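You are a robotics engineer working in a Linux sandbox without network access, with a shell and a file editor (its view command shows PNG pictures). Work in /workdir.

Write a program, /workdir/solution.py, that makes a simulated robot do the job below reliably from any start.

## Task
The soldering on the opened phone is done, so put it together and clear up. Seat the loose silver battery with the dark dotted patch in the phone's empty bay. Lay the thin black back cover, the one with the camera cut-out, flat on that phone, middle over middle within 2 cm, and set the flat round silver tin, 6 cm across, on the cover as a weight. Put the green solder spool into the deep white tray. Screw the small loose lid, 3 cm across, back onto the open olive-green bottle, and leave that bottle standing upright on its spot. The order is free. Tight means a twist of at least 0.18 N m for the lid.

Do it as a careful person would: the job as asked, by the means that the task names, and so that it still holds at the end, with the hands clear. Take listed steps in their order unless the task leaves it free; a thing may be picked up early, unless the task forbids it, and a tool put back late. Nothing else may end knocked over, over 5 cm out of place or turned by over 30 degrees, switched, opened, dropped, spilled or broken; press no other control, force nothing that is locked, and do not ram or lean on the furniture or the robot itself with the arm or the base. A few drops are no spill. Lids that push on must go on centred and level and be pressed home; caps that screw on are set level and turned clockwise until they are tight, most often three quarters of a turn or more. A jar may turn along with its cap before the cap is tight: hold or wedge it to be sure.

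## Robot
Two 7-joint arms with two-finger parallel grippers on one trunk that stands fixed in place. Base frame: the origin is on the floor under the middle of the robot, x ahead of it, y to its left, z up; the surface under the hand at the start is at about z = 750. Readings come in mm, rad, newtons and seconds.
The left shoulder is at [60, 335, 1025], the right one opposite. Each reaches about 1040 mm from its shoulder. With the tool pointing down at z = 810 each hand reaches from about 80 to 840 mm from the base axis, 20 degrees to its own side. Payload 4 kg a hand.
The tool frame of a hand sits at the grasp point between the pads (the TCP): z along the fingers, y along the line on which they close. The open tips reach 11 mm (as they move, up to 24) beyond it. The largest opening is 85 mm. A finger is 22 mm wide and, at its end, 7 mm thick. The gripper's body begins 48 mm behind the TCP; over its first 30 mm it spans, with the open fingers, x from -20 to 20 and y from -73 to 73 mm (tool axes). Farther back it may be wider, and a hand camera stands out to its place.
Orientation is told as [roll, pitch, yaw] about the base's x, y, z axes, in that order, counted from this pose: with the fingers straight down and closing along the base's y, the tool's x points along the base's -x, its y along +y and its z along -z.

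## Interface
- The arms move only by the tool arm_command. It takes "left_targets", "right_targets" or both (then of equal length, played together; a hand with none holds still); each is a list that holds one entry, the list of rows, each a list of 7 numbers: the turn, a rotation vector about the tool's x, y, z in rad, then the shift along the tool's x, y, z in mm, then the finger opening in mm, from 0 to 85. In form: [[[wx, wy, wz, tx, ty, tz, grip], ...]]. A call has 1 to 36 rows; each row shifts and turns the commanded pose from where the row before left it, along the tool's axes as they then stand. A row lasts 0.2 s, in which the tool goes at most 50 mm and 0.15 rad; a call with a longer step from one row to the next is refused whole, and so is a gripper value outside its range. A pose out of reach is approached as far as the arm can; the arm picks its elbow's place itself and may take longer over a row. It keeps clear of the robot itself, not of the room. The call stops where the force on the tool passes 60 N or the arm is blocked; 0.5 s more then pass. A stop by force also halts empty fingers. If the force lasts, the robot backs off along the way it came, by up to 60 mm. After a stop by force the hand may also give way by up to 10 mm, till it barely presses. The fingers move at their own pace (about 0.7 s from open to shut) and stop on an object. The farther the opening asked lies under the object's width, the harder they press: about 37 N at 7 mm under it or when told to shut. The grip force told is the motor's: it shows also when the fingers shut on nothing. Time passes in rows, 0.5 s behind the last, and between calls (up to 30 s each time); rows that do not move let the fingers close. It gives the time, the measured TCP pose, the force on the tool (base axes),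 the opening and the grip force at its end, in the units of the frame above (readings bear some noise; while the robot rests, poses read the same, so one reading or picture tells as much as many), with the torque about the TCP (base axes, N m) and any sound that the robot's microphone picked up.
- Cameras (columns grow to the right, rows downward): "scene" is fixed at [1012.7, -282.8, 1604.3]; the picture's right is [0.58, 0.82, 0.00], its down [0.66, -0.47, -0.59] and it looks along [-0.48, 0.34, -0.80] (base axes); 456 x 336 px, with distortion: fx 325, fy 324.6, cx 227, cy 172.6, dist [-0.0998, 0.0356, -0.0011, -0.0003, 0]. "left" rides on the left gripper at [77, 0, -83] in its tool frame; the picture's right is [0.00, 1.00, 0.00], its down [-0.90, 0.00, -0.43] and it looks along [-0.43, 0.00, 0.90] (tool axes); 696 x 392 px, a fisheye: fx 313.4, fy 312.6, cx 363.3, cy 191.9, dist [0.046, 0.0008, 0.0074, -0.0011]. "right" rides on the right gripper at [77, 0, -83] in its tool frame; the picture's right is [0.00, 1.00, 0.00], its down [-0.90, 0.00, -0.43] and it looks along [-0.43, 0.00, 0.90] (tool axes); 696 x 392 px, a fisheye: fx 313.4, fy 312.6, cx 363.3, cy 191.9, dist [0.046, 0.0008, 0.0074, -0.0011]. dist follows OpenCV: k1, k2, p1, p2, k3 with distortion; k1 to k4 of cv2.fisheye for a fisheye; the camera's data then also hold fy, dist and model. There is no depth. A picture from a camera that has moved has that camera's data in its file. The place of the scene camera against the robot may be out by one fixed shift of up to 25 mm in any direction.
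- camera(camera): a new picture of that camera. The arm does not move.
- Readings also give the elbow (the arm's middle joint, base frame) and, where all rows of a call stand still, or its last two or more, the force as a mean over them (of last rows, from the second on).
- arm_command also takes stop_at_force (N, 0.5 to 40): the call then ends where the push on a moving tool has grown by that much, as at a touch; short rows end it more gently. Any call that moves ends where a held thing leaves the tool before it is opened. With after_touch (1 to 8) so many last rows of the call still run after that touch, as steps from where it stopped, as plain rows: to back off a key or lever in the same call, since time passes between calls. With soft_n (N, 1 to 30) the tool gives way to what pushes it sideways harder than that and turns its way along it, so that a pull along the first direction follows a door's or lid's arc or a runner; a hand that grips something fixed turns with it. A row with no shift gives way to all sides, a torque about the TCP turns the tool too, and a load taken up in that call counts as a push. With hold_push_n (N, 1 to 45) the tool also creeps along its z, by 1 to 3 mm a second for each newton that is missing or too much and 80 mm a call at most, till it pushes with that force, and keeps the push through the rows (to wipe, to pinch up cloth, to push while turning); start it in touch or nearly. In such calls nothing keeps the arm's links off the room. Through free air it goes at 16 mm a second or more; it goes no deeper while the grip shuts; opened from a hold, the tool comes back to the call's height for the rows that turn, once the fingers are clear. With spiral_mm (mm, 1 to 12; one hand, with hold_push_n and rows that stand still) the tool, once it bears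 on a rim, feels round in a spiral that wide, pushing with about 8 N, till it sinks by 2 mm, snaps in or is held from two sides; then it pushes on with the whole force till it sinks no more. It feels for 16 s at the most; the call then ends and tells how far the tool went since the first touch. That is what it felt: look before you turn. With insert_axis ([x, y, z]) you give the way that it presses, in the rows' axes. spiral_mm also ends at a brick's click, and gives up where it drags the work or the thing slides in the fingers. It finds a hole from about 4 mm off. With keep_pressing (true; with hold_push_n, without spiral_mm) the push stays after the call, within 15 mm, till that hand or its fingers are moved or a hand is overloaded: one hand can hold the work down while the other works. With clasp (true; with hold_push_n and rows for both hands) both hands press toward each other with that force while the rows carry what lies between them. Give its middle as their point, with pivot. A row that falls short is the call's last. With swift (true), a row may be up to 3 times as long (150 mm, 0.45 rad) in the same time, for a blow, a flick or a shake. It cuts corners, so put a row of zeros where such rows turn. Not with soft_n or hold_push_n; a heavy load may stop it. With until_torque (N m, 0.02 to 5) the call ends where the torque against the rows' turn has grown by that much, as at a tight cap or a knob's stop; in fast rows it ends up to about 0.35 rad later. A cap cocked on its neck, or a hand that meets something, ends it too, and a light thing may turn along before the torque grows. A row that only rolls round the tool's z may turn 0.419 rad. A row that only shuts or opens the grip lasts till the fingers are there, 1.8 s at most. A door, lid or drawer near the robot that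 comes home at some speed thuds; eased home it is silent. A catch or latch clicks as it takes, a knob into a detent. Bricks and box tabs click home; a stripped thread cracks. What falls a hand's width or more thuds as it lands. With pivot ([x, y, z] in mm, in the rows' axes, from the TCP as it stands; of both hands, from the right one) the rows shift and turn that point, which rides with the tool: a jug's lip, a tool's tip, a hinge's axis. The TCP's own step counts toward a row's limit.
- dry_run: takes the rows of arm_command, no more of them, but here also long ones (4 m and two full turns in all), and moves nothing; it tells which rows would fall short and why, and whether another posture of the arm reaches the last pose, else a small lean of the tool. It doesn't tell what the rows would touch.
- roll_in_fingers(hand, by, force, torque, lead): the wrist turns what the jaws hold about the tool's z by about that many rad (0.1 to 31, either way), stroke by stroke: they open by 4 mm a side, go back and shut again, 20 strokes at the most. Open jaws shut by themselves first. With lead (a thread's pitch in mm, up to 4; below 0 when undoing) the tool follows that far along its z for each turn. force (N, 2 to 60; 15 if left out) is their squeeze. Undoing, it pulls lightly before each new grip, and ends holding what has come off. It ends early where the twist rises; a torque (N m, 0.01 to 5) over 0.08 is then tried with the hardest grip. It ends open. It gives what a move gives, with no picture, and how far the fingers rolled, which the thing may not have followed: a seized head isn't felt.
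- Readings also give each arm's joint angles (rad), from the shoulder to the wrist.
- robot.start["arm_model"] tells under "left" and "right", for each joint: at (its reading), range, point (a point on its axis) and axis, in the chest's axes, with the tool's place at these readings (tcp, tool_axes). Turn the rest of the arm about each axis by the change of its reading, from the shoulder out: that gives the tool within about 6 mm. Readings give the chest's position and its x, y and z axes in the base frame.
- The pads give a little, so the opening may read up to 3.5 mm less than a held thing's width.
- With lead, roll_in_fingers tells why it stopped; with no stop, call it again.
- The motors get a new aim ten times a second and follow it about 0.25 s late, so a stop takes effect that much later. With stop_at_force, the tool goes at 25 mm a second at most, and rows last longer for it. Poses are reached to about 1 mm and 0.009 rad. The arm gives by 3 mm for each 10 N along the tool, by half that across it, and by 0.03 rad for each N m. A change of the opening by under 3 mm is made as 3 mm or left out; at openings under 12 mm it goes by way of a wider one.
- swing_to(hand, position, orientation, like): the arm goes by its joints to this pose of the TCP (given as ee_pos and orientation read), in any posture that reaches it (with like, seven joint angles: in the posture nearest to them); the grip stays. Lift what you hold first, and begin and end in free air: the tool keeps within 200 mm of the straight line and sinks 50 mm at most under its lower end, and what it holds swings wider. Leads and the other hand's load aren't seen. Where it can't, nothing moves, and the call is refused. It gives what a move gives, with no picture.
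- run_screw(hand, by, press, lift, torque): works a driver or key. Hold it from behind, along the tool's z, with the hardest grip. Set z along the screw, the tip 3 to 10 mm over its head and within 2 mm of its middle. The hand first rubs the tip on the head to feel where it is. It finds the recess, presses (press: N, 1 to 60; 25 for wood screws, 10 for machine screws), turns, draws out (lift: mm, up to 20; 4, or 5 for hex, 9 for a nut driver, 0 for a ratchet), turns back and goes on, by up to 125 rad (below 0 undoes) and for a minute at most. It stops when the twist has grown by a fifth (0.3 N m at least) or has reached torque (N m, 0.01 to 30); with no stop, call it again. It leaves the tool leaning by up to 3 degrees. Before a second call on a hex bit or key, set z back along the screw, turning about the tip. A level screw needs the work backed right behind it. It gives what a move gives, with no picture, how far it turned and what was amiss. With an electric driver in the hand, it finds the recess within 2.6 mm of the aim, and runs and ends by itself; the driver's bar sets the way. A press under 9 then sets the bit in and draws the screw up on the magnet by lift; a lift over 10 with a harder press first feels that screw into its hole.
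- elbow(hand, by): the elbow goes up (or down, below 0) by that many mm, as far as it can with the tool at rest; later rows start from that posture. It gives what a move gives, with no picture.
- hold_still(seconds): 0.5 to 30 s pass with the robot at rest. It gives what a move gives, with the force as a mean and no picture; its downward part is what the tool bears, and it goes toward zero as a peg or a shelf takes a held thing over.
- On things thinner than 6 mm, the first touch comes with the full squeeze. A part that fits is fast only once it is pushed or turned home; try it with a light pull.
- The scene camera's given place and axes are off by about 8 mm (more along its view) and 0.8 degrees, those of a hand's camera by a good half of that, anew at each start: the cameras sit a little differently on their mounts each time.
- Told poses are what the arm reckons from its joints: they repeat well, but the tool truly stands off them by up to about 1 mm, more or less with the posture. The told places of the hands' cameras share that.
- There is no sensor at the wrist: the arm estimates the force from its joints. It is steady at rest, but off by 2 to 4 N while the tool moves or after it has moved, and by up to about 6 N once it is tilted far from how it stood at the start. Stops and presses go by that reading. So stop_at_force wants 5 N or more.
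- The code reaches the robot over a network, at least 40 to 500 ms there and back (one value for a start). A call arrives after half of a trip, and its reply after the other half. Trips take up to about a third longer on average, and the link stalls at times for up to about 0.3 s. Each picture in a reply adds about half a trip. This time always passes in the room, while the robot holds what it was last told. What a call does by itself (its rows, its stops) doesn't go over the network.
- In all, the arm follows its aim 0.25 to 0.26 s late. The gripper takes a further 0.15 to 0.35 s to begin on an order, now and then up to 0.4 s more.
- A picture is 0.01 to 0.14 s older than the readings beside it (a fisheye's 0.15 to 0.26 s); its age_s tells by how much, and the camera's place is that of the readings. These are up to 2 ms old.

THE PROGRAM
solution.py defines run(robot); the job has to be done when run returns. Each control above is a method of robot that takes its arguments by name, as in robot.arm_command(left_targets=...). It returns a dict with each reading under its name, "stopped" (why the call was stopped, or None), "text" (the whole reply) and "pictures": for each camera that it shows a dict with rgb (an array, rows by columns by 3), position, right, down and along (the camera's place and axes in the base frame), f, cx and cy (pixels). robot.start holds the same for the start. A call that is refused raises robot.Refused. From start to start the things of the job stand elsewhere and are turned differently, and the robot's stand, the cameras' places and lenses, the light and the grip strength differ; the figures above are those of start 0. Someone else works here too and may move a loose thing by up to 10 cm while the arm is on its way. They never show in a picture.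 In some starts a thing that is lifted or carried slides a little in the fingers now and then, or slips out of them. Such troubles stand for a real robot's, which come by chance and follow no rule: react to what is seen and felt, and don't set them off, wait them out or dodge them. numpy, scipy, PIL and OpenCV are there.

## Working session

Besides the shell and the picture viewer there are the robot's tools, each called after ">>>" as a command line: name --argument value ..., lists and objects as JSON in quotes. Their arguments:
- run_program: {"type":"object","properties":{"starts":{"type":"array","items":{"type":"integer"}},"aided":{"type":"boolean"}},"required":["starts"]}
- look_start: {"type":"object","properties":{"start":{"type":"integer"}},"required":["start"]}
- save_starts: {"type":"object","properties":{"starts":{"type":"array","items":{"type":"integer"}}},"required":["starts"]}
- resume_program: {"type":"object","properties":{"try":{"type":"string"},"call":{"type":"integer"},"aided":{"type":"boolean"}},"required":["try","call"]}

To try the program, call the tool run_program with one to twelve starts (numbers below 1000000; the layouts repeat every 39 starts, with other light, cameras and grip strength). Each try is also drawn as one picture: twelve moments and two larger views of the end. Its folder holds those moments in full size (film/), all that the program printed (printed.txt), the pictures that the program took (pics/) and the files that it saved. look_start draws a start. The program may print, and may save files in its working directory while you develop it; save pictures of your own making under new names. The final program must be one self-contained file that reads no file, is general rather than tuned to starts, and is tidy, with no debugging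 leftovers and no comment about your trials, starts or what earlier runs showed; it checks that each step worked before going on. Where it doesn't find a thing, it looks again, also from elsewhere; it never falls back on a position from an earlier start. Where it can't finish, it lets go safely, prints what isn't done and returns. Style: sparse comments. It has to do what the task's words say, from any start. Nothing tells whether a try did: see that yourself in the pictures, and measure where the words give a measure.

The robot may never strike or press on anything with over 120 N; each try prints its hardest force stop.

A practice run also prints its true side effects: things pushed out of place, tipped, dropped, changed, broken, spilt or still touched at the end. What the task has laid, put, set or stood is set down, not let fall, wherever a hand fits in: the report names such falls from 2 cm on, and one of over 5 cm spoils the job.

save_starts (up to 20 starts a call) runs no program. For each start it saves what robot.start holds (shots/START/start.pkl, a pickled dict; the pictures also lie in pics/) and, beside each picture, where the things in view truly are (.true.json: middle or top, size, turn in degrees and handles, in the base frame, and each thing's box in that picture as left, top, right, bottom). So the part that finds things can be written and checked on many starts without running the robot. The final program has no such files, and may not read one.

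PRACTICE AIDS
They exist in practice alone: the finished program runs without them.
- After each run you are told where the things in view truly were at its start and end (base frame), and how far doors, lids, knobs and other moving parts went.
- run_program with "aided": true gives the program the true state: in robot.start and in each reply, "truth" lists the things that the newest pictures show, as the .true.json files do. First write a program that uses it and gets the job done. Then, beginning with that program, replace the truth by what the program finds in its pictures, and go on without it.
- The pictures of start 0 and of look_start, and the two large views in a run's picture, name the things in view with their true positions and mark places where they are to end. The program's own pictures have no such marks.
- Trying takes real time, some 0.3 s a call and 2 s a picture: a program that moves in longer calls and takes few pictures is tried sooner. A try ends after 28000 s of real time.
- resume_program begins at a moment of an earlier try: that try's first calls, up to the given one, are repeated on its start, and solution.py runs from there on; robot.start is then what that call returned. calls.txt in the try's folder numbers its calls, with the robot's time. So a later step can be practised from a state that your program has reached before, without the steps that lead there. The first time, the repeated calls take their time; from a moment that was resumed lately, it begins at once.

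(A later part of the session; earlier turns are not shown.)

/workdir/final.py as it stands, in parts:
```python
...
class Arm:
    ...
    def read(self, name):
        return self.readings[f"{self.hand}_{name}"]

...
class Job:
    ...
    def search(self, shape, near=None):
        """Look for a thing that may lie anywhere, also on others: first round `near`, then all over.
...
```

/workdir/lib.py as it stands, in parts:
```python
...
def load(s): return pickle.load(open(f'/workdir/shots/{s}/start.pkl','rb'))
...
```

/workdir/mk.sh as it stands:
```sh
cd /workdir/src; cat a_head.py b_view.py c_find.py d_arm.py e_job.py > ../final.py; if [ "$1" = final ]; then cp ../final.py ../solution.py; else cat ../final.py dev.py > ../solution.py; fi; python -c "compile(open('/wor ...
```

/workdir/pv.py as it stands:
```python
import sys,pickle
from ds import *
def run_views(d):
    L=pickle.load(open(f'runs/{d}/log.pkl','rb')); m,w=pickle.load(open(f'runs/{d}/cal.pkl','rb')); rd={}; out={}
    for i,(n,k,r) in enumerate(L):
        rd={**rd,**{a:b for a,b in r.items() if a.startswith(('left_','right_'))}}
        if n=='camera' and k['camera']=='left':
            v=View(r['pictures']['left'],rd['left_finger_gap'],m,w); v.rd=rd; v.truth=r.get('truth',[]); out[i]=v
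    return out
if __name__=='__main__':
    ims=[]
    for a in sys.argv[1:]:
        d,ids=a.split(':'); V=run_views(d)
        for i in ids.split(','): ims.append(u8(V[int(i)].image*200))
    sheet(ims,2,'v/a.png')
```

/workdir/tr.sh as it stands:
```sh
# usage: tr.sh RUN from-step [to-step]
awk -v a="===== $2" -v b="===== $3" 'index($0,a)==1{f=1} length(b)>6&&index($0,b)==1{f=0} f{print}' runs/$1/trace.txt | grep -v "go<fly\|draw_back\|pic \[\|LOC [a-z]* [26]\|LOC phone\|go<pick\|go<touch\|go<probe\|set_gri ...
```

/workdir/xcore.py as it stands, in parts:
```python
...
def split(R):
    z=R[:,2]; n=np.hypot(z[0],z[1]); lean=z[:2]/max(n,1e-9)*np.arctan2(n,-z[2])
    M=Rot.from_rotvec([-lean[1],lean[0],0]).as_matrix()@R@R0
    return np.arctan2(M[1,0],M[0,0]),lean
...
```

View /workdir/v/a.png

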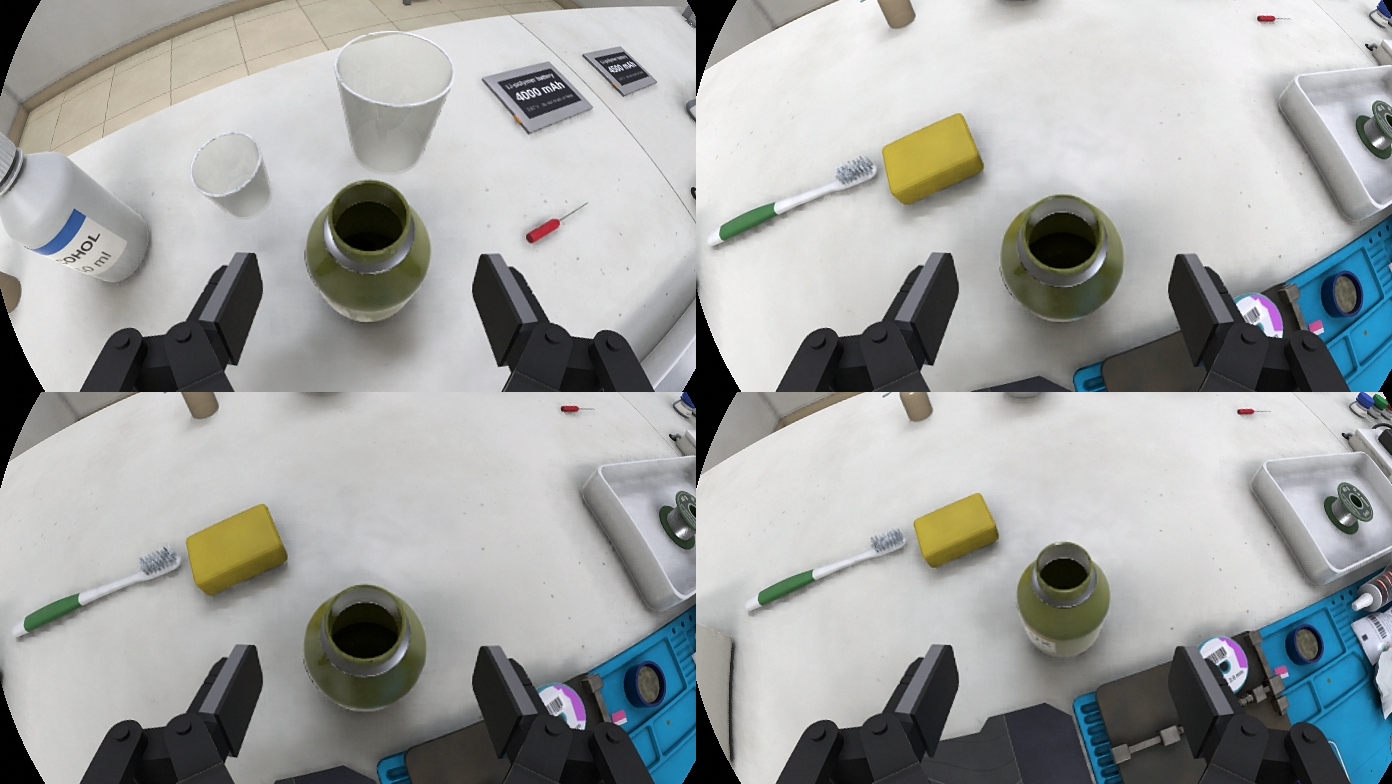

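View /workdir/runs/042_start133/film.png

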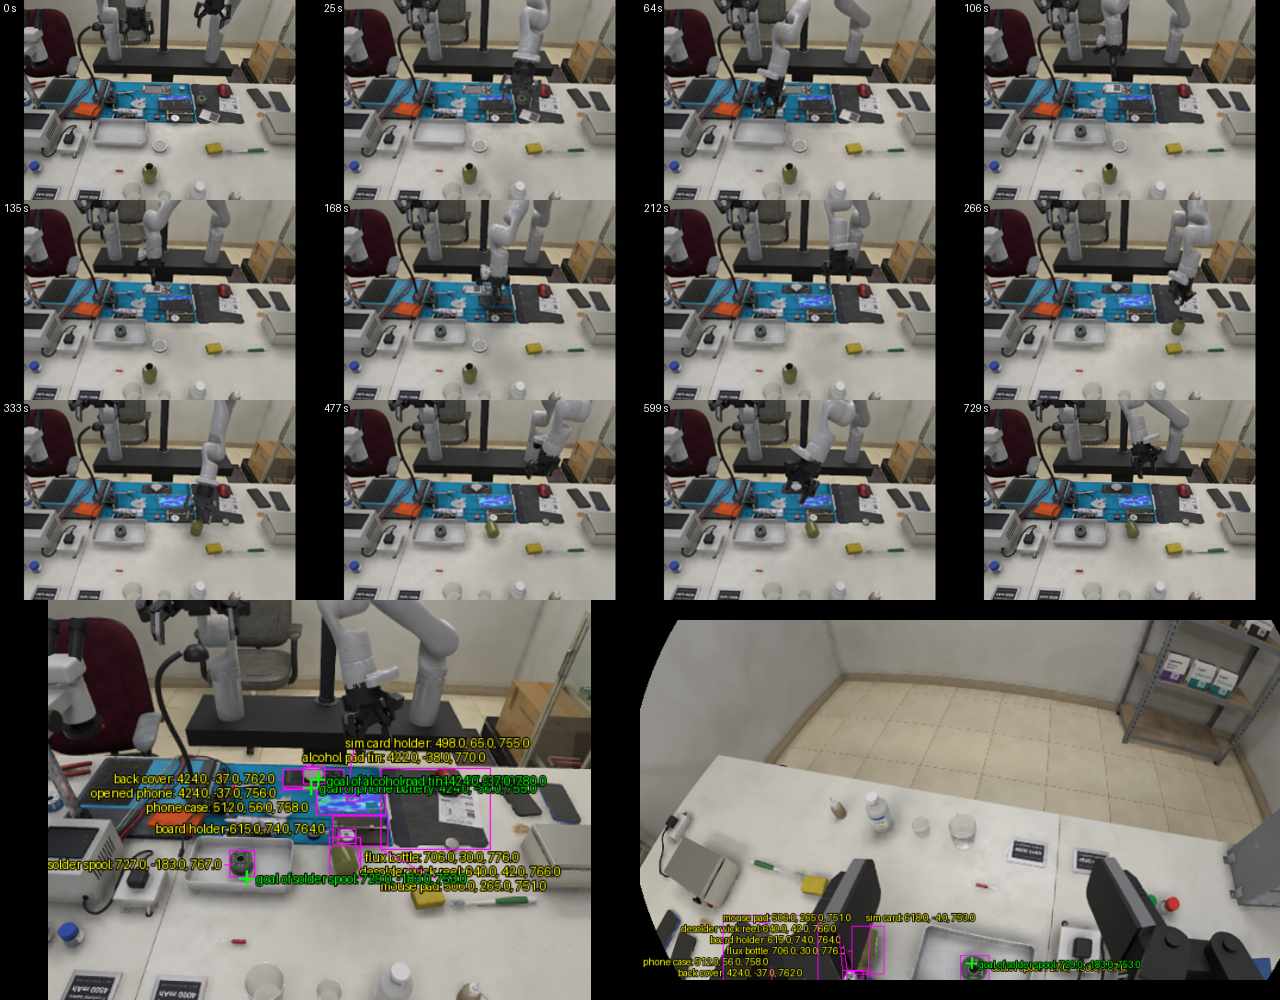

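```bash
cd /workdir && cat > bg.py <<'E'
import glob,re,sys,numpy as np
rows=[]
for t in sorted(glob.glob('runs/*/trace.txt')):
    if t[5:8]<'021': continue
    L=[l for l in open(t).read().split('\n') if re.match(r'\d+ t',l)]
    for i,l in enumerate(L):
        if 'set_grip<grip<pick' in l and 'close_in<pick' in L[i-1]:
            v=lambda l:np.array(eval(re.search(r'\[.*?\]',l)[0])); g=float(re.search(r' g ([\d.]+)',l)[1])
            d=v(L[i-1])-v(L[i-3]); tilt=np.degrees(np.arctan2(np.hypot(*d[:2]),-d[2]))
            out='lost-lift' if 'left the t' in L[i+1] else 'lost-carry' if 'left the t' in L[i+2] else 'ok'
            rows.append((round(tilt),g,round(v(l)[2]),out,t[5:-10],v(l)[:2].round().tolist()))
import collections
c=collections.Counter((round((r[0]-50)/4)*4+50,r[3]) for r in rows); print(sorted(c.items()))
print(sorted(collections.Counter((round(r[1]*2)/2,r[3]) for r in rows).items()))
for r in rows:
    if r[3]!='ok' or r[1]<50.6: print(r)
E
python bg.py
```

```text
[((50, 'lost-carry'), 5), ((50, 'lost-lift'), 7), ((50, 'ok'), 102), ((54, 'ok'), 3)]
[((49.5, 'lost-lift'), 1), ((50.0, 'lost-carry'), 2), ((50.0, 'lost-lift'), 3), ((50.0, 'ok'), 14), ((50.5, 'lost-carry'), 1), ((50.5, 'ok'), 19), ((51.0, 'lost-carry'), 2), ((51.0, 'lost-lift'), 1), ((51.0, 'ok'), 36), ((51.5, 'lost-lift'), 2), ((51.5, 'ok'), 36)]
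(51, 50.5, 797, 'ok', '029_start24', [808.0, 99.0])
(50, 49.9, 790, 'ok', '033_start26', [731.0, 181.0])
(50, 49.9, 801, 'lost-lift', '033_start26', [705.0, 263.0])
(49, 49.9, 798, 'lost-carry', '033_start26', [710.0, 265.0])
(49, 49.7, 782, 'lost-lift', '033_start28', [769.0, 50.0])
(50, 51.1, 798, 'lost-lift', '033_start28', [756.0, 56.0])
(51, 50.4, 800, 'ok', '033_start28', [757.0, 52.0])
(49, 50.4, 798, 'ok', '033_start28', [707.0, 192.0])
(50, 50.5, 800, 'ok', '033_start32', [711.0, 214.0])
(49, 50.1, 801, 'ok', '033_start37', [913.0, 23.0])
(50, 49.9, 800, 'ok', '034_start26', [724.0, 158.0])
(51, 50.0, 798, 'ok', '034_start28', [714.0, 170.0])
(50, 50.2, 800, 'ok', '034_start32', [703.0, 228.0])
(49, 50.1, 799, 'ok', '034_start37', [914.0, 22.0])
(50, 50.1, 800, 'ok', '035_start37', [914.0, 22.0])
(50, 49.9, 801, 'ok', '036_start36', [797.0, 82.0])
(49, 50.1, 800, 'ok', '036_start37', [914.0, 23.0])
(50, 50.0, 798, 'ok', '037_start102', [806.0, 97.0])
(50, 50.3, 800, 'ok', '037_start102', [650.0, 239.0])
(50, 50.4, 800, 'ok', '037_start103', [652.0, 239.0])
(50, 51.1, 799, 'lost-carry', '037_start112', [705.0, 230.0])
(50, 50.4, 798, 'ok', '037_start112', [703.0, 194.0])
(50, 50.4, 799, 'ok', '038_start112', [710.0, 116.0])
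(49, 50.8, 800, 'lost-carry', '038_start112', [734.0, 281.0])
(49, 50.4, 799, 'ok', '038_start114', [703.0, 228.0])
(49, 49.9, 799, 'lost-carry', '038_start115', [914.0, 22.0])
(50, 50.3, 799, 'lost-carry', '038_start116', [731.0, 160.0])
(51, 51.3, 799, 'lost-lift', '041_start120', [878.0, 247.0])
(50, 51.3, 798, 'lost-lift', '041_start120', [700.0, 229.0])
(50, 50.5, 799, 'ok', '041_start120', [699.0, 230.0])
(50, 50.4, 797, 'ok', '041_start124', [893.0, 175.0])
(54, 49.9, 799, 'ok', '041_start126', [879.0, -134.0])
(49, 50.0, 798, 'ok', '041_start127', [821.0, 38.0])
(50, 50.3, 798, 'ok', '042_start130', [815.0, -62.0])
(49, 50.5, 796, 'ok', '042_start131', [936.0, 29.0])
(50, 50.0, 799, 'lost-lift', '042_start133', [708.0, 138.0])
(50, 50.0, 800, 'lost-lift', '042_start133', [707.0, 139.0])
(49, 50.0, 798, 'ok', '042_start134', [744.0, 70.0])
(50, 49.9, 799, 'ok', '042_start135', [856.0, -111.0])
```

```bash
cd /workdir && grep -n '"bottle": Grasp\|^BOTTLE\|"bottle":' src_0*/*.py | cut -c1-220; sed -n 1,200p src/stage.py; python - <<'E'
import pickle,numpy as np
L=pickle.load(open('runs/042_start133/log.pkl','rb'))
for i in (139,140,141,206,207,232,233):
    n,k,r=L[i]; print(i,r['t'],{a:b for a,b in r.items() if a in('left_ee_pos','left_orientation','left_finger_gap','left_gripper_force','left_torque','heard')}, r['text'][:200].replace('\n',' '))
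E
```

```text
src_021/c_find.py:110:BOTTLE = Shape("bottle", TABLE + 83, 83, 26, 0, 0.6, like_bottle, ring(13))
src_021/e_job.py:7:          "tin": Grasp(60, 78, 45, 1.5, 20), "spool": Grasp(50, 68, 35, 3, 20), "bottle": Grasp(51.5, 85, 30, 20, 50)}
src_021/e_job.py:132:        if "bottle" in self.known and but.name != "bottle":
src_026/c_find.py:110:BOTTLE = Shape("bottle", TABLE + 83, 83, 26, 0, 0.6, like_bottle, ring(13))
src_026/e_job.py:7:          "tin": Grasp(60, 78, 45, 1.5, 20), "spool": Grasp(50, 68, 35, 3, 20), "bottle": Grasp(51.5, 85, 30, 20, 50)}
src_026/e_job.py:152:        if "bottle" in self.known and but.name != "bottle":
src_028/c_find.py:111:BOTTLE = Shape("bottle", TABLE + 83, 83, 26, 0, 0.6, like_bottle, ring(13))
src_028/e_job.py:8:          "spool": Grasp(50, 68, 35, 3, 64, 20), "bottle": Grasp(51.5, 85, 30, 27, 46, 50)}
src_028/e_job.py:152:        if "bottle" in self.known and but.name != "bottle":
src_031/c_find.py:111:BOTTLE = Shape("bottle", TABLE + 83, 83, 26, 0, 0.6, like_bottle, ring(13))
src_031/e_job.py:8:          "spool": Grasp(50, 68, 35, 3, 64, 20), "bottle": Grasp(51.5, 85, 30, 27, 46, 50)}
src_031/e_job.py:159:        if "bottle" in self.known and but.name != "bottle":
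src_036/c_find.py:112:BOTTLE = Shape("bottle", TABLE + 83, 83, 26, 0, 0.6, like_bottle, ring(13))
src_036/e_job.py:8:          "spool": Grasp(50, 68, 35, 3, 13, 20, 64), "bottle": Grasp(51.5, 85, 30, 27, 27, 50, 25)}
src_036/e_job.py:180:        if "bottle" in self.known and but.name != "bottle":
src_041/c_find.py:112:BOTTLE = Shape("bottle", TABLE + 83, 83, 26, 0, 0.6, like_bottle, ring(13))
src_041/e_job.py:9:          "spool": Grasp(50, 68, 35, 3, 13, 20, 64), "bottle": Grasp(51.5, 85, 30, 27, 27, 50, 38, 14)}
src_041/e_job.py:186:        if "bottle" in self.known and but.name != "bottle":

import random
class Stage(Job):
    todo={}
    def carry(s,xy,heading):
        name=s.hold.shape.name; arm=s.left
        if s.todo.get(name) and apart(arm.pos,xy)>60:
            share=s.todo[name].pop(0)
            bottom=TABLE+GRASPS[name].lift; level=bottom+s.hold.shape.height+s.hold.depth
            arm.go(at(arm.pos,level),step=15); s.check_hold()
            rows=arm.rows(s.route(at(xy,level),heading,bottom),getattr(GRASPS[name],'pace',30),heading,s.hold.tilt)
            k=max(0,int(share*len(rows))-2); g=min(85,GRASPS[name].width+(5 if name=='bottle' else 8))
            part=[[float(v) for v in r]+[float(arm.grip if i<k else g)] for i,r in enumerate(rows[:min(k+4,36)])]
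            arm.call('arm_command',left_targets=[part]); arm.aim,arm.axes=arm.measured(); arm.grip=0 ; arm.set_grip(max(0,GRASPS[name].width-12) if name!='bottle' else 85)
            t=_SPY[0].truth.get(_NAMES[name]); print('staged drop',name,round(share,2),t['centre'],t.get('yaw'),'tilt',t.get('tilt'))
            raise Trouble('staged')
        return super().carry(xy,heading)
139 229.7 {'left_ee_pos': [920.9, -50.0, 796.8], 'left_orientation': [0.009, 0.942, 2.73], 'left_torque': [-0.1, 0.51, 0.16], 'left_finger_gap': 51.2, 'left_gripper_force': 38.9} t: 229.7 left_ee_pos: [920.9, -50.0, 796.8] left_orientation: [0.009, 0.942, 2.73] left_wrist_force: [0.7, -1.5, -0.3] left_mean force: [0.69, -1.14, -0.25] left_torque: [-0.1, 0.51, 0.16] left_finger
140 230.9 {'left_ee_pos': [920.7, -47.2, 834.1], 'left_orientation': [0.005, 0.941, 2.728], 'left_torque': [-0.15, 0.32, 0.03], 'left_finger_gap': 51.2, 'left_gripper_force': 39.0} t: 230.9 left_ee_pos: [920.7, -47.2, 834.1] left_orientation: [0.005, 0.941, 2.728] left_wrist_force: [0.3, -0.3, -2.4] left_torque: [-0.15, 0.32, 0.03] left_finger_gap: 51.2 left_gripper_force: 39.0 
141 237.7 {'left_ee_pos': [699.1, 233.5, 834.6], 'left_orientation': [0.002, 0.942, 2.988], 'left_torque': [0.07, 0.34, 0.31], 'left_finger_gap': 51.2, 'left_gripper_force': 38.8} t: 237.7 left_ee_pos: [699.1, 233.5, 834.6] left_orientation: [0.002, 0.942, 2.988] left_wrist_force: [0.3, -2.0, -2.0] left_mean force: [0.18, -1.74, -2.05] left_torque: [0.07, 0.34, 0.31] left_finge
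206 337.1 {'left_ee_pos': [707.7, 138.5, 799.3], 'left_orientation': [-0.005, 0.874, 2.846], 'left_torque': [-0.22, 0.24, -0.01], 'left_finger_gap': 50.0, 'left_gripper_force': 39.0} t: 337.1 left_ee_pos: [707.7, 138.5, 799.3] left_orientation: [-0.005, 0.874, 2.846] left_wrist_force: [-0.8, 1.6, 0.2] left_mean force: [-1.09, 1.61, 0.09] left_torque: [-0.22, 0.24, -0.01] left_fing
207 338.8 {'left_ee_pos': [708.2, 138.9, 838.2], 'left_orientation': [-0.003, 0.874, 2.846], 'left_torque': [-0.14, 0.22, 0.09], 'left_finger_gap': 30.0, 'left_gripper_force': 0.1} t: 338.8 left_ee_pos: [708.2, 138.9, 838.2] left_orientation: [-0.003, 0.874, 2.846] left_wrist_force: [-0.7, -0.7, -1.1] left_torque: [-0.14, 0.22, 0.09] left_finger_gap: 30.0 left_gripper_force: 0.1
232 372.2 {'left_ee_pos': [707.2, 138.7, 799.9], 'left_orientation': [-0.005, 0.869, 2.846], 'left_torque': [-0.21, 0.3, 0.18], 'left_finger_gap': 50.0, 'left_gripper_force': 38.5} t: 372.2 left_ee_pos: [707.2, 138.7, 799.9] left_orientation: [-0.005, 0.869, 2.846] left_wrist_force: [-0.8, 0.3, 0.5] left_mean force: [-1.03, -0.05, 0.33] left_torque: [-0.21, 0.3, 0.18] left_finge
233 373.8 {'left_ee_pos': [707.5, 138.7, 839.4], 'left_orientation': [-0.004, 0.869, 2.844], 'left_torque': [-0.12, 0.1, 0.09], 'left_finger_gap': 30.0, 'left_gripper_force': 0.1} t: 373.8 left_ee_pos: [707.5, 138.7, 839.4] left_orientation: [-0.004, 0.869, 2.844] left_wrist_force: [-0.6, -1.3, -1.9] left_torque: [-0.12, 0.1, 0.09] left_finger_gap: 30.0 left_gripper_force: 0.1 
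```

```bash
cd /workdir && sed -n 230,237p runs/042_start133/calls.txt | cut -c1-100; cat > solution.py <<'E'
def run(robot):
    def show(r):
        print(r['t'], [(t['name'], t.get('centre'), t.get('tilt'), t.get('yaw')) for t in r.get('truth', []) if t['name']=='flux bottle'], r['left_finger_gap'])
    show(robot.start)
    for i in range(3):
        show(robot.camera(camera='left')); robot.hold_still(seconds=0.5)
    show(robot.camera(camera='scene'))
E
```

```text
230 368.9 s camera
231 370.7 s arm_command
232 372.2 s arm_command
233 373.8 s arm_command
234 375.5 s arm_command
235 377.1 s arm_command
236 378.3 s arm_command
237 379.2 s arm_command
```

>>> resume_program --try "042_start133" --call 233 --aided true

```text
start 133: the program crashed; ended at 374 s after 1 calls; force stops 0; side effects: flux bottle tipped; flux bottle was pushed out of place; picture: runs/043_start133/film.png
truly, at the start (base frame, mm): phone battery middle [613.0, 217.0, 754.0], turned -116.0 degrees; phone battery bay top [424.0, -55.0, 755.0], turned -90.0 degrees; back cover middle [550.0, 53.0, 765.0], turned -85.0 degrees; opened phone middle [424.0, -37.0, 756.0], turned -90.0 degrees; alcohol pad tin middle [788.0, -17.0, 757.0], turned -129.0 degrees; solder spool middle [510.0, 191.0, 765.0], turned 145.0 degrees; white tray top [729.0, -183.0, 753.0], turned -90.0 degrees; flux bottle middle [923.0, -51.0, 791.0], turned -167.0 degrees; lamp head middle [471.0, -280.0, 1115.0], turned to -0.0 degrees (shut 0.0, open 50.0); gooseneck lamp middle [511.0, -331.0, 947.0], turned -90.0 degrees; precision screwdriver middle [459.0, -183.0, 762.0], turned 15.0 degrees; tweezers middle [470.0, -178.0, 755.0], turned -130.0 degrees; tweezers leg middle [478.0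, -175.0, 755.0], turned to -0.0 degrees (shut 0.0, open 4.0); opening pick middle [501.0, -104.0, 753.0], turned -123.0 degrees; crumpled tissue middle [554.0, -122.0, 763.0]; silicone repair mat middle [507.0, -77.0, 753.0], turned -90.0 degrees
truly, at the end (base frame, mm): phone battery bay top [424.0, -56.0, 755.0], turned -90.0 degrees; back cover middle [424.0, -37.0, 762.0], turned -90.0 degrees; opened phone middle [424.0, -37.0, 756.0], turned -90.0 degrees; alcohol pad tin middle [422.0, -38.0, 770.0], turned -129.0 degrees; solder spool middle [727.0, -183.0, 767.0], turned -169.0 degrees; white tray top [729.0, -183.0, 753.0], turned -90.0 degrees; flux bottle middle [674.0, 106.0, 783.0], turned 126.0 degrees; desolder wick reel middle [643.0, 50.0, 766.0], turned -80.0 degrees; cleaning sponge middle [800.0, 200.0, 761.0]; board holder middle [615.0, 74.0, 764.0], turned -90.0 degrees; lid middle [653.0, 286.0, 757.0], turned -105.0 degrees; sim card middle [618.0, -4.0, 753.0], turned -98.0 degrees; rosin pot middle [629.0, -32.0, 758.0], turned -90.0 degrees; phone case middle [512.0, 56.0, 758.0], turned -85.0 degrees; sim card holder middle [498.0, 65.0, 755.0], turned -85.0 degrees; toothbrush middle [805.0, 340.0, 758.0], turned -86.0 degrees
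truly, parts that move: lamp head turns from 0 (shut) to 50 (open) degrees: -0 at the start, -0 to -0 on the way, -0 at the end; tweezers leg turns from 0 (shut) to 4 (open) degrees: -0 at the start, -0 to -0 on the way, -0 at the end; secondary mouse button turns from 0 (shut) to 2 (open) degrees: -0 at the start, -0 to -0 on the way, -0 at the end; mouse wheel turns from 0 (shut) to 360 (open) degrees: -0 at the start, -0 to -0 on the way, -0 at the end; primary mouse button turns from 0 (shut) to 2 (open) degrees: -0 at the start, -0 to -0 on the way, -0 at the end; holder jaw slides from 0 (shut) to 35 (open) mm: -0 at the start, -0 to -0 on the way, -0 at the end; heating plate switch slides from 0 (shut) to 8 (open) mm: -0 at the start, -0 to -0 on the way, -0 at the end; fan rotor turns from 0 (shut) to 360 (open) degrees: 0 at the start, 0 to 0 on the way, 0 at the end
373.8 [('flux bottle', [672.0, 118.0, 785.0], 75, -162.0)] 30.0
Traceback (most recent call last):
  File "solution.py", line 6, in run
    show(robot.camera(camera='left')); robot.hold_still(seconds=0.5)
    ~~~~^^^^^^^^^^^^^^^^^^^^^^^^^^^^^
  File "solution.py", line 3, in show
    print(r['t'], [(t['name'], t.get('centre'), t.get('tilt'), t.get('yaw')) for t in r.get('truth', []) if t['name']=='flux bottle'], r['left_finger_gap'])
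          ~^^^^^
KeyError: 't'
```

```bash
cd /workdir && sh tr.sh 042_start44 close_bottle return_bottle | head -120
```

```text
===== close_bottle
     LOC bottle 1 0.98 [664.  197.3] 0.0 z833.0   
     LOC lid 1 0.98 [360.7  99.4] 0.0 z762.5   
178 t336 l touch<pick<start_lid [361.0, 99.8, 775.4] F [0.5, 1.0, 1.0] g 47.3 T
180 t339 l set_grip<grip<pick [361.4, 99.6, 779.5] F [0.7, 1.7, -0.5] g 31.6
181 t340 l go<carry<carry_round [362.3, 99.5, 825.9] F [-0.1, -0.9, -2.0] g 31.6
182 t342 l go<carry<carry_round [361.4, 183.3, 825.8] F [-0.8, 0.5, 0.3] g 31.6
183 t343 l go<carry<carry_round [361.3, 183.4, 825.9] F [-0.8, 0.5, 0.4] g 31.6
184 t346 l go<carry<carry_round [537.2, 227.0, 825.7] F [-0.8, -0.3, -0.7] g 31.6
185 t348 l go<start_lid<close_bottle [564.5, 310.9, 894.8] F [0.2, 0.3, -0.6] g 31.6
186 t352 r swing<steady_bottle<start_lid [586.1, 128.7, 966.0] F [-0.3, 1.3, -0.1] g 30.4 q [0.7, 0.7, -0.0, 2.0, 0.0, -0.8, 0.0] 
187 t354 r go<steady_bottle<start_lid [607.3, 147.7, 826.3] F [-0.2, -0.9, -1.3] g 84.8
188 t356 l go<steady_bottle<start_lid [626.5, 240.0, 894.6] F [0.9, 0.8, -0.2] g 0.0 q  stopped in row 5 : the held thing left the
!!!!! let_go  (stopped in row 5 : the held thing left the tool; the commanded pose is now the measured one)
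189 t357 l set_grip<release_bottle<let_go [626.5, 239.6, 894.6] F [0.1, 1.1, -1.2] g 50.0
190 t358 l go<release_bottle<let_go [626.0, 239.8, 905.0] F [1.4, 1.5, 0.7] g 50.0
191 t360 l go<release_bottle<let_go [564.2, 309.9, 905.5] F [0.3, 0.9, 0.5] g 50.0
192 t361 r set_grip<release_bottle<let_go [607.7, 148.0, 826.2] F [0.2, 0.0, -1.4] g 84.8
193 t363 r go<release_bottle<let_go [554.1, 100.4, 979.2] F [-0.9, 1.3, -2.5] g 84.8
194 t368 r swing<park_right<release_bottle [729.9, -190.0, 1240.8] F [0.0, -0.2, -1.6] g 84.8 q [0.2, 0.2, -0.0, 1.5, -0.0, 0.3, 0
     SET lid 2 0.91 [649.5 268.2] 0.0 z758.5   
     LOC bottle 1 0.98 [663.9 197.5] 0.0 z833.0   
     LOC lid 1 0.97 [651.6 269.3] 0.0 z758.5   
210 t394 l touch<pick<lay [651.1, 269.7, 772.1] F [0.4, -1.3, -0.3] g 47.3 T
212 t397 l set_grip<grip<pick [651.1, 269.5, 776.6] F [-1.3, -0.3, -0.9] g 31.6
213 t398 l go<carry<carry_round [650.5, 269.0, 826.1] F [0.7, 0.8, -0.2] g 31.6
214 t402 l go<carry<carry_round [360.0, 183.8, 826.7] F [0.8, 1.5, -0.2] g 31.6
215 t403 l go<carry<carry_round [360.2, 183.8, 826.7] F [0.8, 1.5, -0.1] g 31.6
216 t405 l go<carry<carry_round [360.3, 98.9, 826.7] F [-0.7, 0.6, 0.4] g 31.6
218 t406 l go<set_down<lay [360.1, 99.1, 810.4] F [0.7, -0.4, -1.0] g 31.6
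219 t410 l touch<set_down<lay [361.5, 98.6, 778.8] F [-0.7, 0.1, 0.2] g 31.6 T
220 t412 l set_grip<set_down<lay [361.5, 98.6, 778.8] F [-0.9, -0.2, -0.3] g 39.6
     LOC lid 1 0.58 [363.   97.1] 0.0 z760.7   LOW
     SET lid 2 0.97 [362.8  97.4] 0.0 z763.8   
     LOC lid 1 0.98 [362.6  97.4] 0.0 z763.7   
235 t437 l touch<pick<start_lid [361.9, 97.8, 775.4] F [0.0, -0.1, 1.4] g 48.5 T
237 t440 l set_grip<grip<pick [362.9, 96.8, 780.1] F [0.0, 0.7, -0.3] g 31.3
238 t442 l go<carry<carry_round [362.8, 97.4, 824.8] F [0.3, 0.2, 0.5] g 31.3
239 t444 l go<carry<carry_round [363.5, 184.0, 824.7] F [1.4, -0.3, 0.6] g 31.3
240 t445 l go<carry<carry_round [363.5, 183.9, 824.6] F [1.5, -0.2, 0.6] g 31.3
241 t447 l go<carry<carry_round [537.6, 226.5, 824.6] F [-0.5, -0.6, -0.4] g 31.3
242 t449 l go<start_lid<close_bottle [565.4, 310.1, 894.3] F [0.5, -0.4, -0.5] g 31.3
243 t454 r swing<steady_bottle<start_lid [585.7, 128.9, 965.9] F [0.1, 0.9, -0.9] g 84.8 q [0.7, 0.7, -0.0, 2.0, -0.0, -0.8, 0.0] 
244 t455 r go<steady_bottle<start_lid [607.3, 148.1, 825.9] F [0.0, -0.1, -1.4] g 84.8
245 t458 l go<steady_bottle<start_lid [627.8, 239.0, 893.9] F [0.2, 0.4, -0.5] g 31.3
     LOC bottle 1 0.98 [663.8 197.2] 0.0 z833.0   
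247 t460 r go<close_in<steady_bottle [624.3, 163.0, 818.5] F [-0.7, -0.3, -0.7] g 84.8
     LOC bottle 1 0.97 [663.8 197.3] 0.0 z833.0   
249 t462 r go<close_in<steady_bottle [640.7, 177.7, 811.9] F [0.7, 0.6, -1.0] g 84.8
     LOC bottle 1 0.98 [663.8 197.2] 0.0 z833.0   
251 t465 r go<close_in<steady_bottle [656.9, 192.6, 804.6] F [-1.2, 0.2, -2.1] g 84.8
252 t467 r set_grip<steady_bottle<start_lid [656.8, 192.5, 805.2] F [-1.3, 0.6, -1.5] g 50.8
     LOC bottle 1 0.98 [664.8 196.2] 0.0 z833.0   
254 t472 l go<steady_bottle<start_lid [665.1, 196.1, 894.9] F [-0.5, 0.5, 0.3] g 31.3
255 t473 l go<start_lid<close_bottle [665.4, 195.9, 871.6] F [0.6, -0.8, -1.0] g 31.3
256 t476 l touch<start_lid<close_bottle [665.2, 195.9, 860.4] F [-0.6, 0.2, 0.0] g 31.3 T
258 t479 l touch<start_lid<close_bottle [665.2, 196.3, 860.3] F [0.6, 0.5, -0.4] g 31.3 T
259 t481 l start_lid<close_bottle [665.7, 196.3, 860.2] F [-2.3, 1.0, 9.5] g 31.3
260 t498 l start_lid<close_bottle [670.5, 193.2, 860.2] F [1.7, 3.5, 7.6] g 31.3
261 t500 l start_lid<close_bottle [668.2, 190.6, 869.1] F [0.5, 1.5, 0.1] g 31.3
262 t501 l go<start_lid<close_bottle [668.4, 195.6, 871.9] F [-0.1, 1.4, -1.0] g 31.3
263 t504 l touch<start_lid<close_bottle [668.2, 196.1, 860.3] F [-0.1, 0.7, -0.8] g 31.3 T
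265 t507 l touch<start_lid<close_bottle [667.8, 196.0, 860.3] F [0.1, 0.1, 0.8] g 31.3 T
266 t509 l start_lid<close_bottle [668.6, 196.0, 860.1] F [-2.6, 0.7, 10.6] g 31.3
267 t526 l start_lid<close_bottle [666.1, 190.5, 860.0] F [3.7, 0.0, 6.5] g 31.3
268 t528 l start_lid<close_bottle [662.3, 190.4, 867.2] F [-0.8, -0.2, -0.7] g 31.3
269 t529 l go<start_lid<close_bottle [662.2, 195.6, 872.0] F [0.8, -0.1, 0.0] g 31.3
270 t532 l touch<start_lid<close_bottle [662.4, 195.7, 860.2] F [-0.3, 2.2, 1.0] g 31.3 T
272 t534 l touch<start_lid<close_bottle [662.1, 195.8, 860.2] F [1.1, 0.1, 2.2] g 31.3 T
273 t536 l start_lid<close_bottle [662.5, 195.9, 860.1] F [-1.3, 0.5, 10.5] g 31.3
274 t553 l start_lid<close_bottle [667.6, 193.6, 860.0] F [0.9, 4.7, 7.2] g 31.3
275 t556 l start_lid<close_bottle [664.9, 190.5, 868.1] F [1.2, 0.6, -0.6] g 31.3
276 t557 l go<start_lid<close_bottle [664.9, 199.3, 872.5] F [0.0, 0.1, -1.6] g 31.3
277 t559 l touch<start_lid<close_bottle [665.2, 199.2, 860.2] F [-0.7, 0.1, 1.5] g 31.3 T
279 t562 l touch<start_lid<close_bottle [665.3, 199.2, 860.2] F [-1.2, 0.2, 0.7] g 31.3 T
280 t564 l start_lid<close_bottle [665.5, 199.2, 860.1] F [-2.6, 0.8, 10.1] g 31.3
281 t581 l start_lid<close_bottle [670.5, 197.3, 860.2] F [1.3, 3.7, 7.6] g 31.3
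282 t584 l start_lid<close_bottle [667.8, 193.7, 868.0] F [0.5, 1.3, -1.4] g 31.3
283 t585 l go<start_lid<close_bottle [665.2, 193.8, 872.3] F [0.6, -0.2, -2.5] g 31.3
284 t587 l touch<start_lid<close_bottle [664.9, 192.9, 860.4] F [0.1, 0.4, 0.9] g 31.3 T
286 t590 l touch<start_lid<close_bottle [664.8, 193.8, 860.1] F [-0.2, 0.8, 0.7] g 31.3 T
287 t592 l start_lid<close_bottle [665.3, 193.7, 859.9] F [-3.1, 1.4, 10.5] g 31.3
288 t609 l start_lid<close_bottle [670.5, 190.9, 860.1] F [1.0, 4.5, 7.5] g 31.3
289 t611 l start_lid<close_bottle [668.0, 187.7, 868.2] F [1.0, 0.1, 0.1] g 31.3
!!!!! let_go the lid does not find the thread
290 t613 l go<release_bottle<let_go [668.6, 187.8, 905.3] F [0.9, 0.6, -1.5] g 31.3
291 t614 l go<release_bottle<let_go [565.3, 309.2, 905.3] F [0.5, -0.4, 0.3] g 31.3
292 t616 r set_grip<release_bottle<let_go [657.0, 192.2, 805.3] F [0.3, 1.2, -1.9] g 85.2
293 t619 r go<release_bottle<let_go [605.1, 143.9, 959.0] F [-0.3, 0.0, -2.4] g 85.2
294 t623 r swing<park_right<release_bottle [730.3, -189.8, 1240.4] F [-0.2, 1.1, -0.3] g 85.2 q [0.2, 0.2, -0.0, 1.5, -0.0, 0.3, 0
295 t625 l go<carry<let_go [566.2, 309.1, 825.5] F [-1.1, 0.2, -1.8] g 31.3
296 t627 l go<carry<let_go [522.7, 264.9, 824.8] F [0.2, -0.1, 0.5] g 19.2 q  stopped in row 4 : the held thing left the tool; the
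     SET lid 2 0.85 [545.1 282.4] 0.0 z762.3   
     LOC lid 1 0.95 [544.8 282.2] 0.0 z762.3   
310 t652 l touch<pick<turn_lid_over [545.0, 282.5, 773.2] F [0.4, 0.3, 0.5] g 48.5 T
312 t654 l set_grip<grip<pick [544.7, 282.3, 777.3] F [-0.2, 0.1, -0.5] g 30.8
313 t656 l go<turn_lid_over<close_bottle [544.9, 282.2, 895.4] F [-0.9, 0.8, -0.1] g 30.8
314 t661 l go<turn_lid_over<close_bottle [601.3, 200.9, 1150.2] F [3.5, -2.9, 0.5] g 30.8
315 t663 l go<turn_lid_over<close_bottle [601.3, 200.8, 1150.2] F [3.5, -2.9, 0.5] g 30.8
316 t665 r set_grip<turn_lid_over<close_bottle [730.2, -190.0, 1240.0] F [-0.9, 0.6, -0.3] g 48.5
317 t673 r swing<turn_lid_over<close_bottle [601.2, 80.5, 1149.9] F [1.2, 0.5, -1.2] g 48.5 q [0.1, 0.8, -0.1, 1.4, -1.6, 1.4, 0.9
318 t678 r go<turn_lid_over<close_bottle [601.4, 161.9, 1150.6] F [2.3, 0.0, -1.6] g 48.5
319 t680 r set_grip<turn_lid_over<close_bottle [602.4, 160.5, 1147.2] F [3.8, -1.3, -2.5] g 31.6
320 t682 l set_grip<turn_lid_over<close_bottle [600.9, 202.0, 1153.5] F [2.3, -3.3, 1.2] g 47.9
321 t684 l go<turn_lid_over<close_bottle [601.5, 350.7, 1150.3] F [4.2, -4.0, 0.1] g 47.9
322 t689 r swing<turn_lid_over<close_bottle [361.0, 99.9, 935.3] F [-0.3, 0.2, -1.9] g 31.6 q [1.1, 0.6, 0.3, 1.4, -0.2, 1.2, 0.1]
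323 t692 r go<turn_lid_over<close_bottle [360.5, 99.6, 806.8] F [0.9, 1.2, -0.7] g 31.6
324 t694 r touch<turn_lid_over<close_bottle [360.2, 99.3, 779.6] F [0.9, 0.8, 1.3] g 31.6 q  stopped in row 9 (right hand): the fo
326 t697 r touch<turn_lid_over<close_bottle [361.0, 99.3, 779.9] F [1.7, 0.0, 0.1] g 31.6 q  stopped in row 4 (right hand): the fo
327 t699 r set_grip<turn_lid_over<close_bottle [361.0, 99.3, 779.9] F [1.7, 0.1, -0.5] g 48.5
328 t701 r go<turn_lid_over<close_bottle [360.3, 99.9, 935.8] F [0.0, 0.5, -2.0] g 48.5
329 t705 r swing<park_right<turn_lid_over [730.1, -190.0, 1240.3] F [-0.6, 0.0, -1.1] g 48.5 q [0.2, 0.2, 0.0, 1.5, -0.0, 0.3, 0.0
330 t709 l go<turn_lid_over<close_bottle [600.7, 350.4, 952.1] F [0.5, -0.2, -0.7] g 47.9
     LOC bottle 1 0.99 [665.1 196.2] 0.0 z833.0   
     LOC lid 1 0.98 [361.9  97.9] 0.0 z762.5   
339 t724 l touch<pick<start_lid [362.4, 98.3, 775.3] F [-0.5, 0.6, 1.8] g 47.9 T
341 t727 l set_grip<grip<pick [361.4, 97.3, 779.6] F [-0.2, 0.3, -2.2] g 31.6
342 t729 l go<carry<carry_round [360.8, 96.9, 825.9] F [-0.2, 0.9, -0.3] g 31.6
343 t730 l go<carry<carry_round [361.1, 183.5, 825.3] F [-0.2, -0.2, -1.2] g 31.6
344 t731 l go<carry<carry_round [361.0, 183.3, 825.2] F [-0.2, -0.3, -1.1] g 31.6
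```

```bash
cd /workdir && sh mk.sh >/dev/null; sh tr.sh 042_start44 close_bottle return_bottle | sed -n '121,200p'; grep "pic \[" runs/042_start44/trace.txt | awk '{if($1>344&&$1<470) printf "%s %s; ", $1,$3}'
```

```text
345 t734 l go<carry<carry_round [538.8, 225.1, 825.0] F [0.3, 0.4, 0.6] g 31.3
346 t736 l go<start_lid<close_bottle [566.5, 308.5, 894.4] F [-0.6, 1.0, 0.2] g 31.3
347 t740 r swing<steady_bottle<start_lid [587.1, 127.4, 965.5] F [0.7, 0.0, -0.8] g 48.5 q [0.7, 0.7, -0.0, 2.0, 0.0, -0.8, 0.0]  
348 t742 r go<steady_bottle<start_lid [608.9, 147.6, 826.2] F [-0.6, 0.0, 0.1] g 85.2
349 t744 l go<steady_bottle<start_lid [621.9, 245.6, 893.9] F [0.9, 0.4, -0.7] g 0.0 q  stopped in row 4 : the held thing left the
!!!!! let_go  (stopped in row 4 : the held thing left the tool; the commanded pose is now the measured one)
350 t745 l set_grip<release_bottle<let_go [622.0, 245.7, 893.9] F [0.6, -0.3, -0.7] g 50.0
351 t746 l go<release_bottle<let_go [621.6, 245.8, 904.6] F [0.4, 0.7, -0.4] g 50.0
352 t748 l go<release_bottle<let_go [565.7, 309.4, 904.8] F [1.0, -0.8, -0.6] g 50.0
353 t749 r set_grip<release_bottle<let_go [608.7, 147.2, 826.6] F [-0.3, 0.7, -0.9] g 85.2
354 t752 r go<release_bottle<let_go [555.2, 100.0, 979.8] F [-0.2, 0.7, -1.5] g 85.2
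355 t756 r swing<park_right<release_bottle [729.9, -190.0, 1240.2] F [0.1, 0.3, -1.4] g 85.2 q [0.2, 0.2, -0.0, 1.5, 0.0, 0.3, 0.0
     SET lid 2 0.60 [622.4 255.5] 0.0 z763.3   LOW
     SET lid 6 0.99 [353.3  16.8] 0.0 z758.5   
     SET lid 6 0.78 [588.4  52.2] 0.0 z768.7   LOW
     SET lid 6 0.57 [ 561. -110.] 0.0 z760.2   LOW
     SET lid 6 0.87 [581.1 -32.9] 0.0 z760.6   
     SET lid 6 0.82 [580.9 -33.5] 0.0 z761.5   
     SET lid 6 0.59 [356.   15.6] 0.0 z762.6   LOW
     SET lid 6 0.59 [356.   15.6] 0.0 z762.6   LOW
     LOC bottle 1 0.98 [665.2 196.4] 0.0 z833.0   
     SET lid 6 0.99 [353.4  16.9] 0.0 z758.6   
     SET lid 6 0.59 [ 560.8 -109.5] 0.0 z760.8   LOW
     SET lid 6 0.89 [581.1 -33.4] 0.0 z761.0   
     SET lid 6 0.56 [ 484.1 -117. ] 0.0 z776.2   LOW
     SET lid 6 0.65 [580.  -32.5] 0.0 z763.5   LOW
     SET lid 6 0.65 [580.  -32.5] 0.0 z763.5   LOW
     SET lid 6 0.60 [356.1  15.7] 0.0 z762.5   LOW
     SET lid 6 0.54 [ 503.3 -335.4] 0.0 z761.6   LOW
!!!!! let_go the lid was not found
     LOC bottle 1 0.98 [665.1 196.2] 0.0 z833.0   
     SET lid 6 0.99 [353.3  16.6] 0.0 z758.5   
     SET lid 6 0.57 [ 561.7 -108. ] 0.0 z763.0   LOW
     LOC lid 1 0.70 [ 567.8 -114.3] 0.0 z779.6   LOW
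466 t976 l touch<pick<lay [569.4, -113.1, 801.7] F [0.7, 1.9, 0.4] g 47.9 T
468 t978 l touch<pick<lay [568.6, -113.5, 801.9] F [-0.7, 1.3, 0.8] g 47.9 T
     SET lid 2 0.64 [ 559.1 -114.1] 0.0 z761.5   LOW
     SET lid 2 0.64 [ 559.1 -114.1] 0.0 z761.5   LOW
     SET lid 2 0.69 [ 551.3 -142.4] 0.0 z767.0   LOW
     SET lid 6 0.99 [353.7  16.7] 0.0 z758.5   
     SET lid 6 0.57 [ 560.9 -109. ] 0.0 z761.4   LOW
!!!!! let_go the fingers did not get round the lid
     LOC bottle 1 0.98 [665.  196.4] 0.0 z833.0   
     LOC lid 1 0.00 [ 582.6 -115.5] 0.0 z784.3   LOW
     SET lid 2 0.78 [588.9  52.4] 0.0 z768.5   LOW
     SET lid 2 0.58 [ 552.5 -146.8] 0.0 z768.1   LOW
     SET lid 6 0.99 [353.3  16.7] 0.0 z758.5   
     SET lid 6 0.86 [581. -33.] 0.0 z760.9   
     SET lid 6 0.50 [ 483.4 -117.6] 0.0 z774.4   LOW
     SET lid 6 0.50 [ 483.4 -117.6] 0.0 z774.4   LOW
     LOC lid 1 0.04 [983.1 121.1] 0.0 z837.9   LOW
     SET lid 2 0.79 [947.2   1. ] 0.0 z761.2   LOW
     LOC lid 1 0.19 [ 9.63e+02 -1.00e-01] 0.0 z761.5   LOW
     SET lid 2 0.35 [ 940.2 -105.5] 0.0 z764.8   LOW
     SET lid 6 0.99 [353.2  16.5] 0.0 z758.6   
     SET lid 6 0.84 [580.9 -33. ] 0.0 z760.4   
     SET lid 6 0.76 [588.4  52.4] 0.0 z768.0   LOW
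     SET lid 6 0.64 [ 547.7 -145.6] 0.0 z758.7   LOW
     LOC lid 1 0.72 [ 554.2 -146.6] 0.0 z767.9   LOW
570 t1164 l touch<pick<lay [554.2, -147.7, 796.3] F [0.7, -0.1, -0.9] g 47.9 T
572 t1167 l touch<pick<lay [554.1, -147.8, 796.5] F [0.7, 1.5, 0.9] g 47.9 T
     SET lid 2 0.61 [ 551.1 -143.3] 0.0 z766.4   LOW
     SET lid 6 0.99 [353.4  16.7] 0.0 z758.5   
     SET lid 6 0.87 [580.7 -33.1] 0.0 z760.5   
     SET lid 6 0.56 [ 484.1 -116.9] 0.0 z776.8   LOW
     SET lid 6 0.56 [ 484.1 -116.9] 0.0 z776.8   LOW
     SET lid 6 0.63 [579.6 -32.7] 0.0 z763.3   LOW
     SET lid 6 0.63 [579.6 -32.7] 0.0 z763.3   LOW
     SET lid 6 0.58 [356.1  15.5] 0.0 z762.5   LOW
!!!!! let_go the lid was not found
359 ['look_round',; 362 ['look_round',; 365 ['survey',; 368 ['survey',; 371 ['survey',; 374 ['survey',; 377 ['survey',; 380 ['survey',; 383 ['survey',; 386 ['survey',; 389 ['survey',; 392 ['survey',; 395 ['survey',; 398 ['survey',; 401 ['visit',; 405 ['survey',; 408 ['survey',; 411 ['survey',; 414 ['survey',; 417 ['survey',; 420 ['survey',; 423 ['survey',; 426 ['survey',; 429 ['survey',; 432 ['survey',; 435 ['survey',; 438 ['survey',; 442 ['visit',; 446 ['survey',; 449 ['survey',; 452 ['survey',; 455 ['survey',; 458 ['survey',; 461 ['survey',; 464 ['visit',; 
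```

```bash
cd /workdir && python pv.py 042_start44:359,362,365,380,374,377
```

```text
(no output)
```

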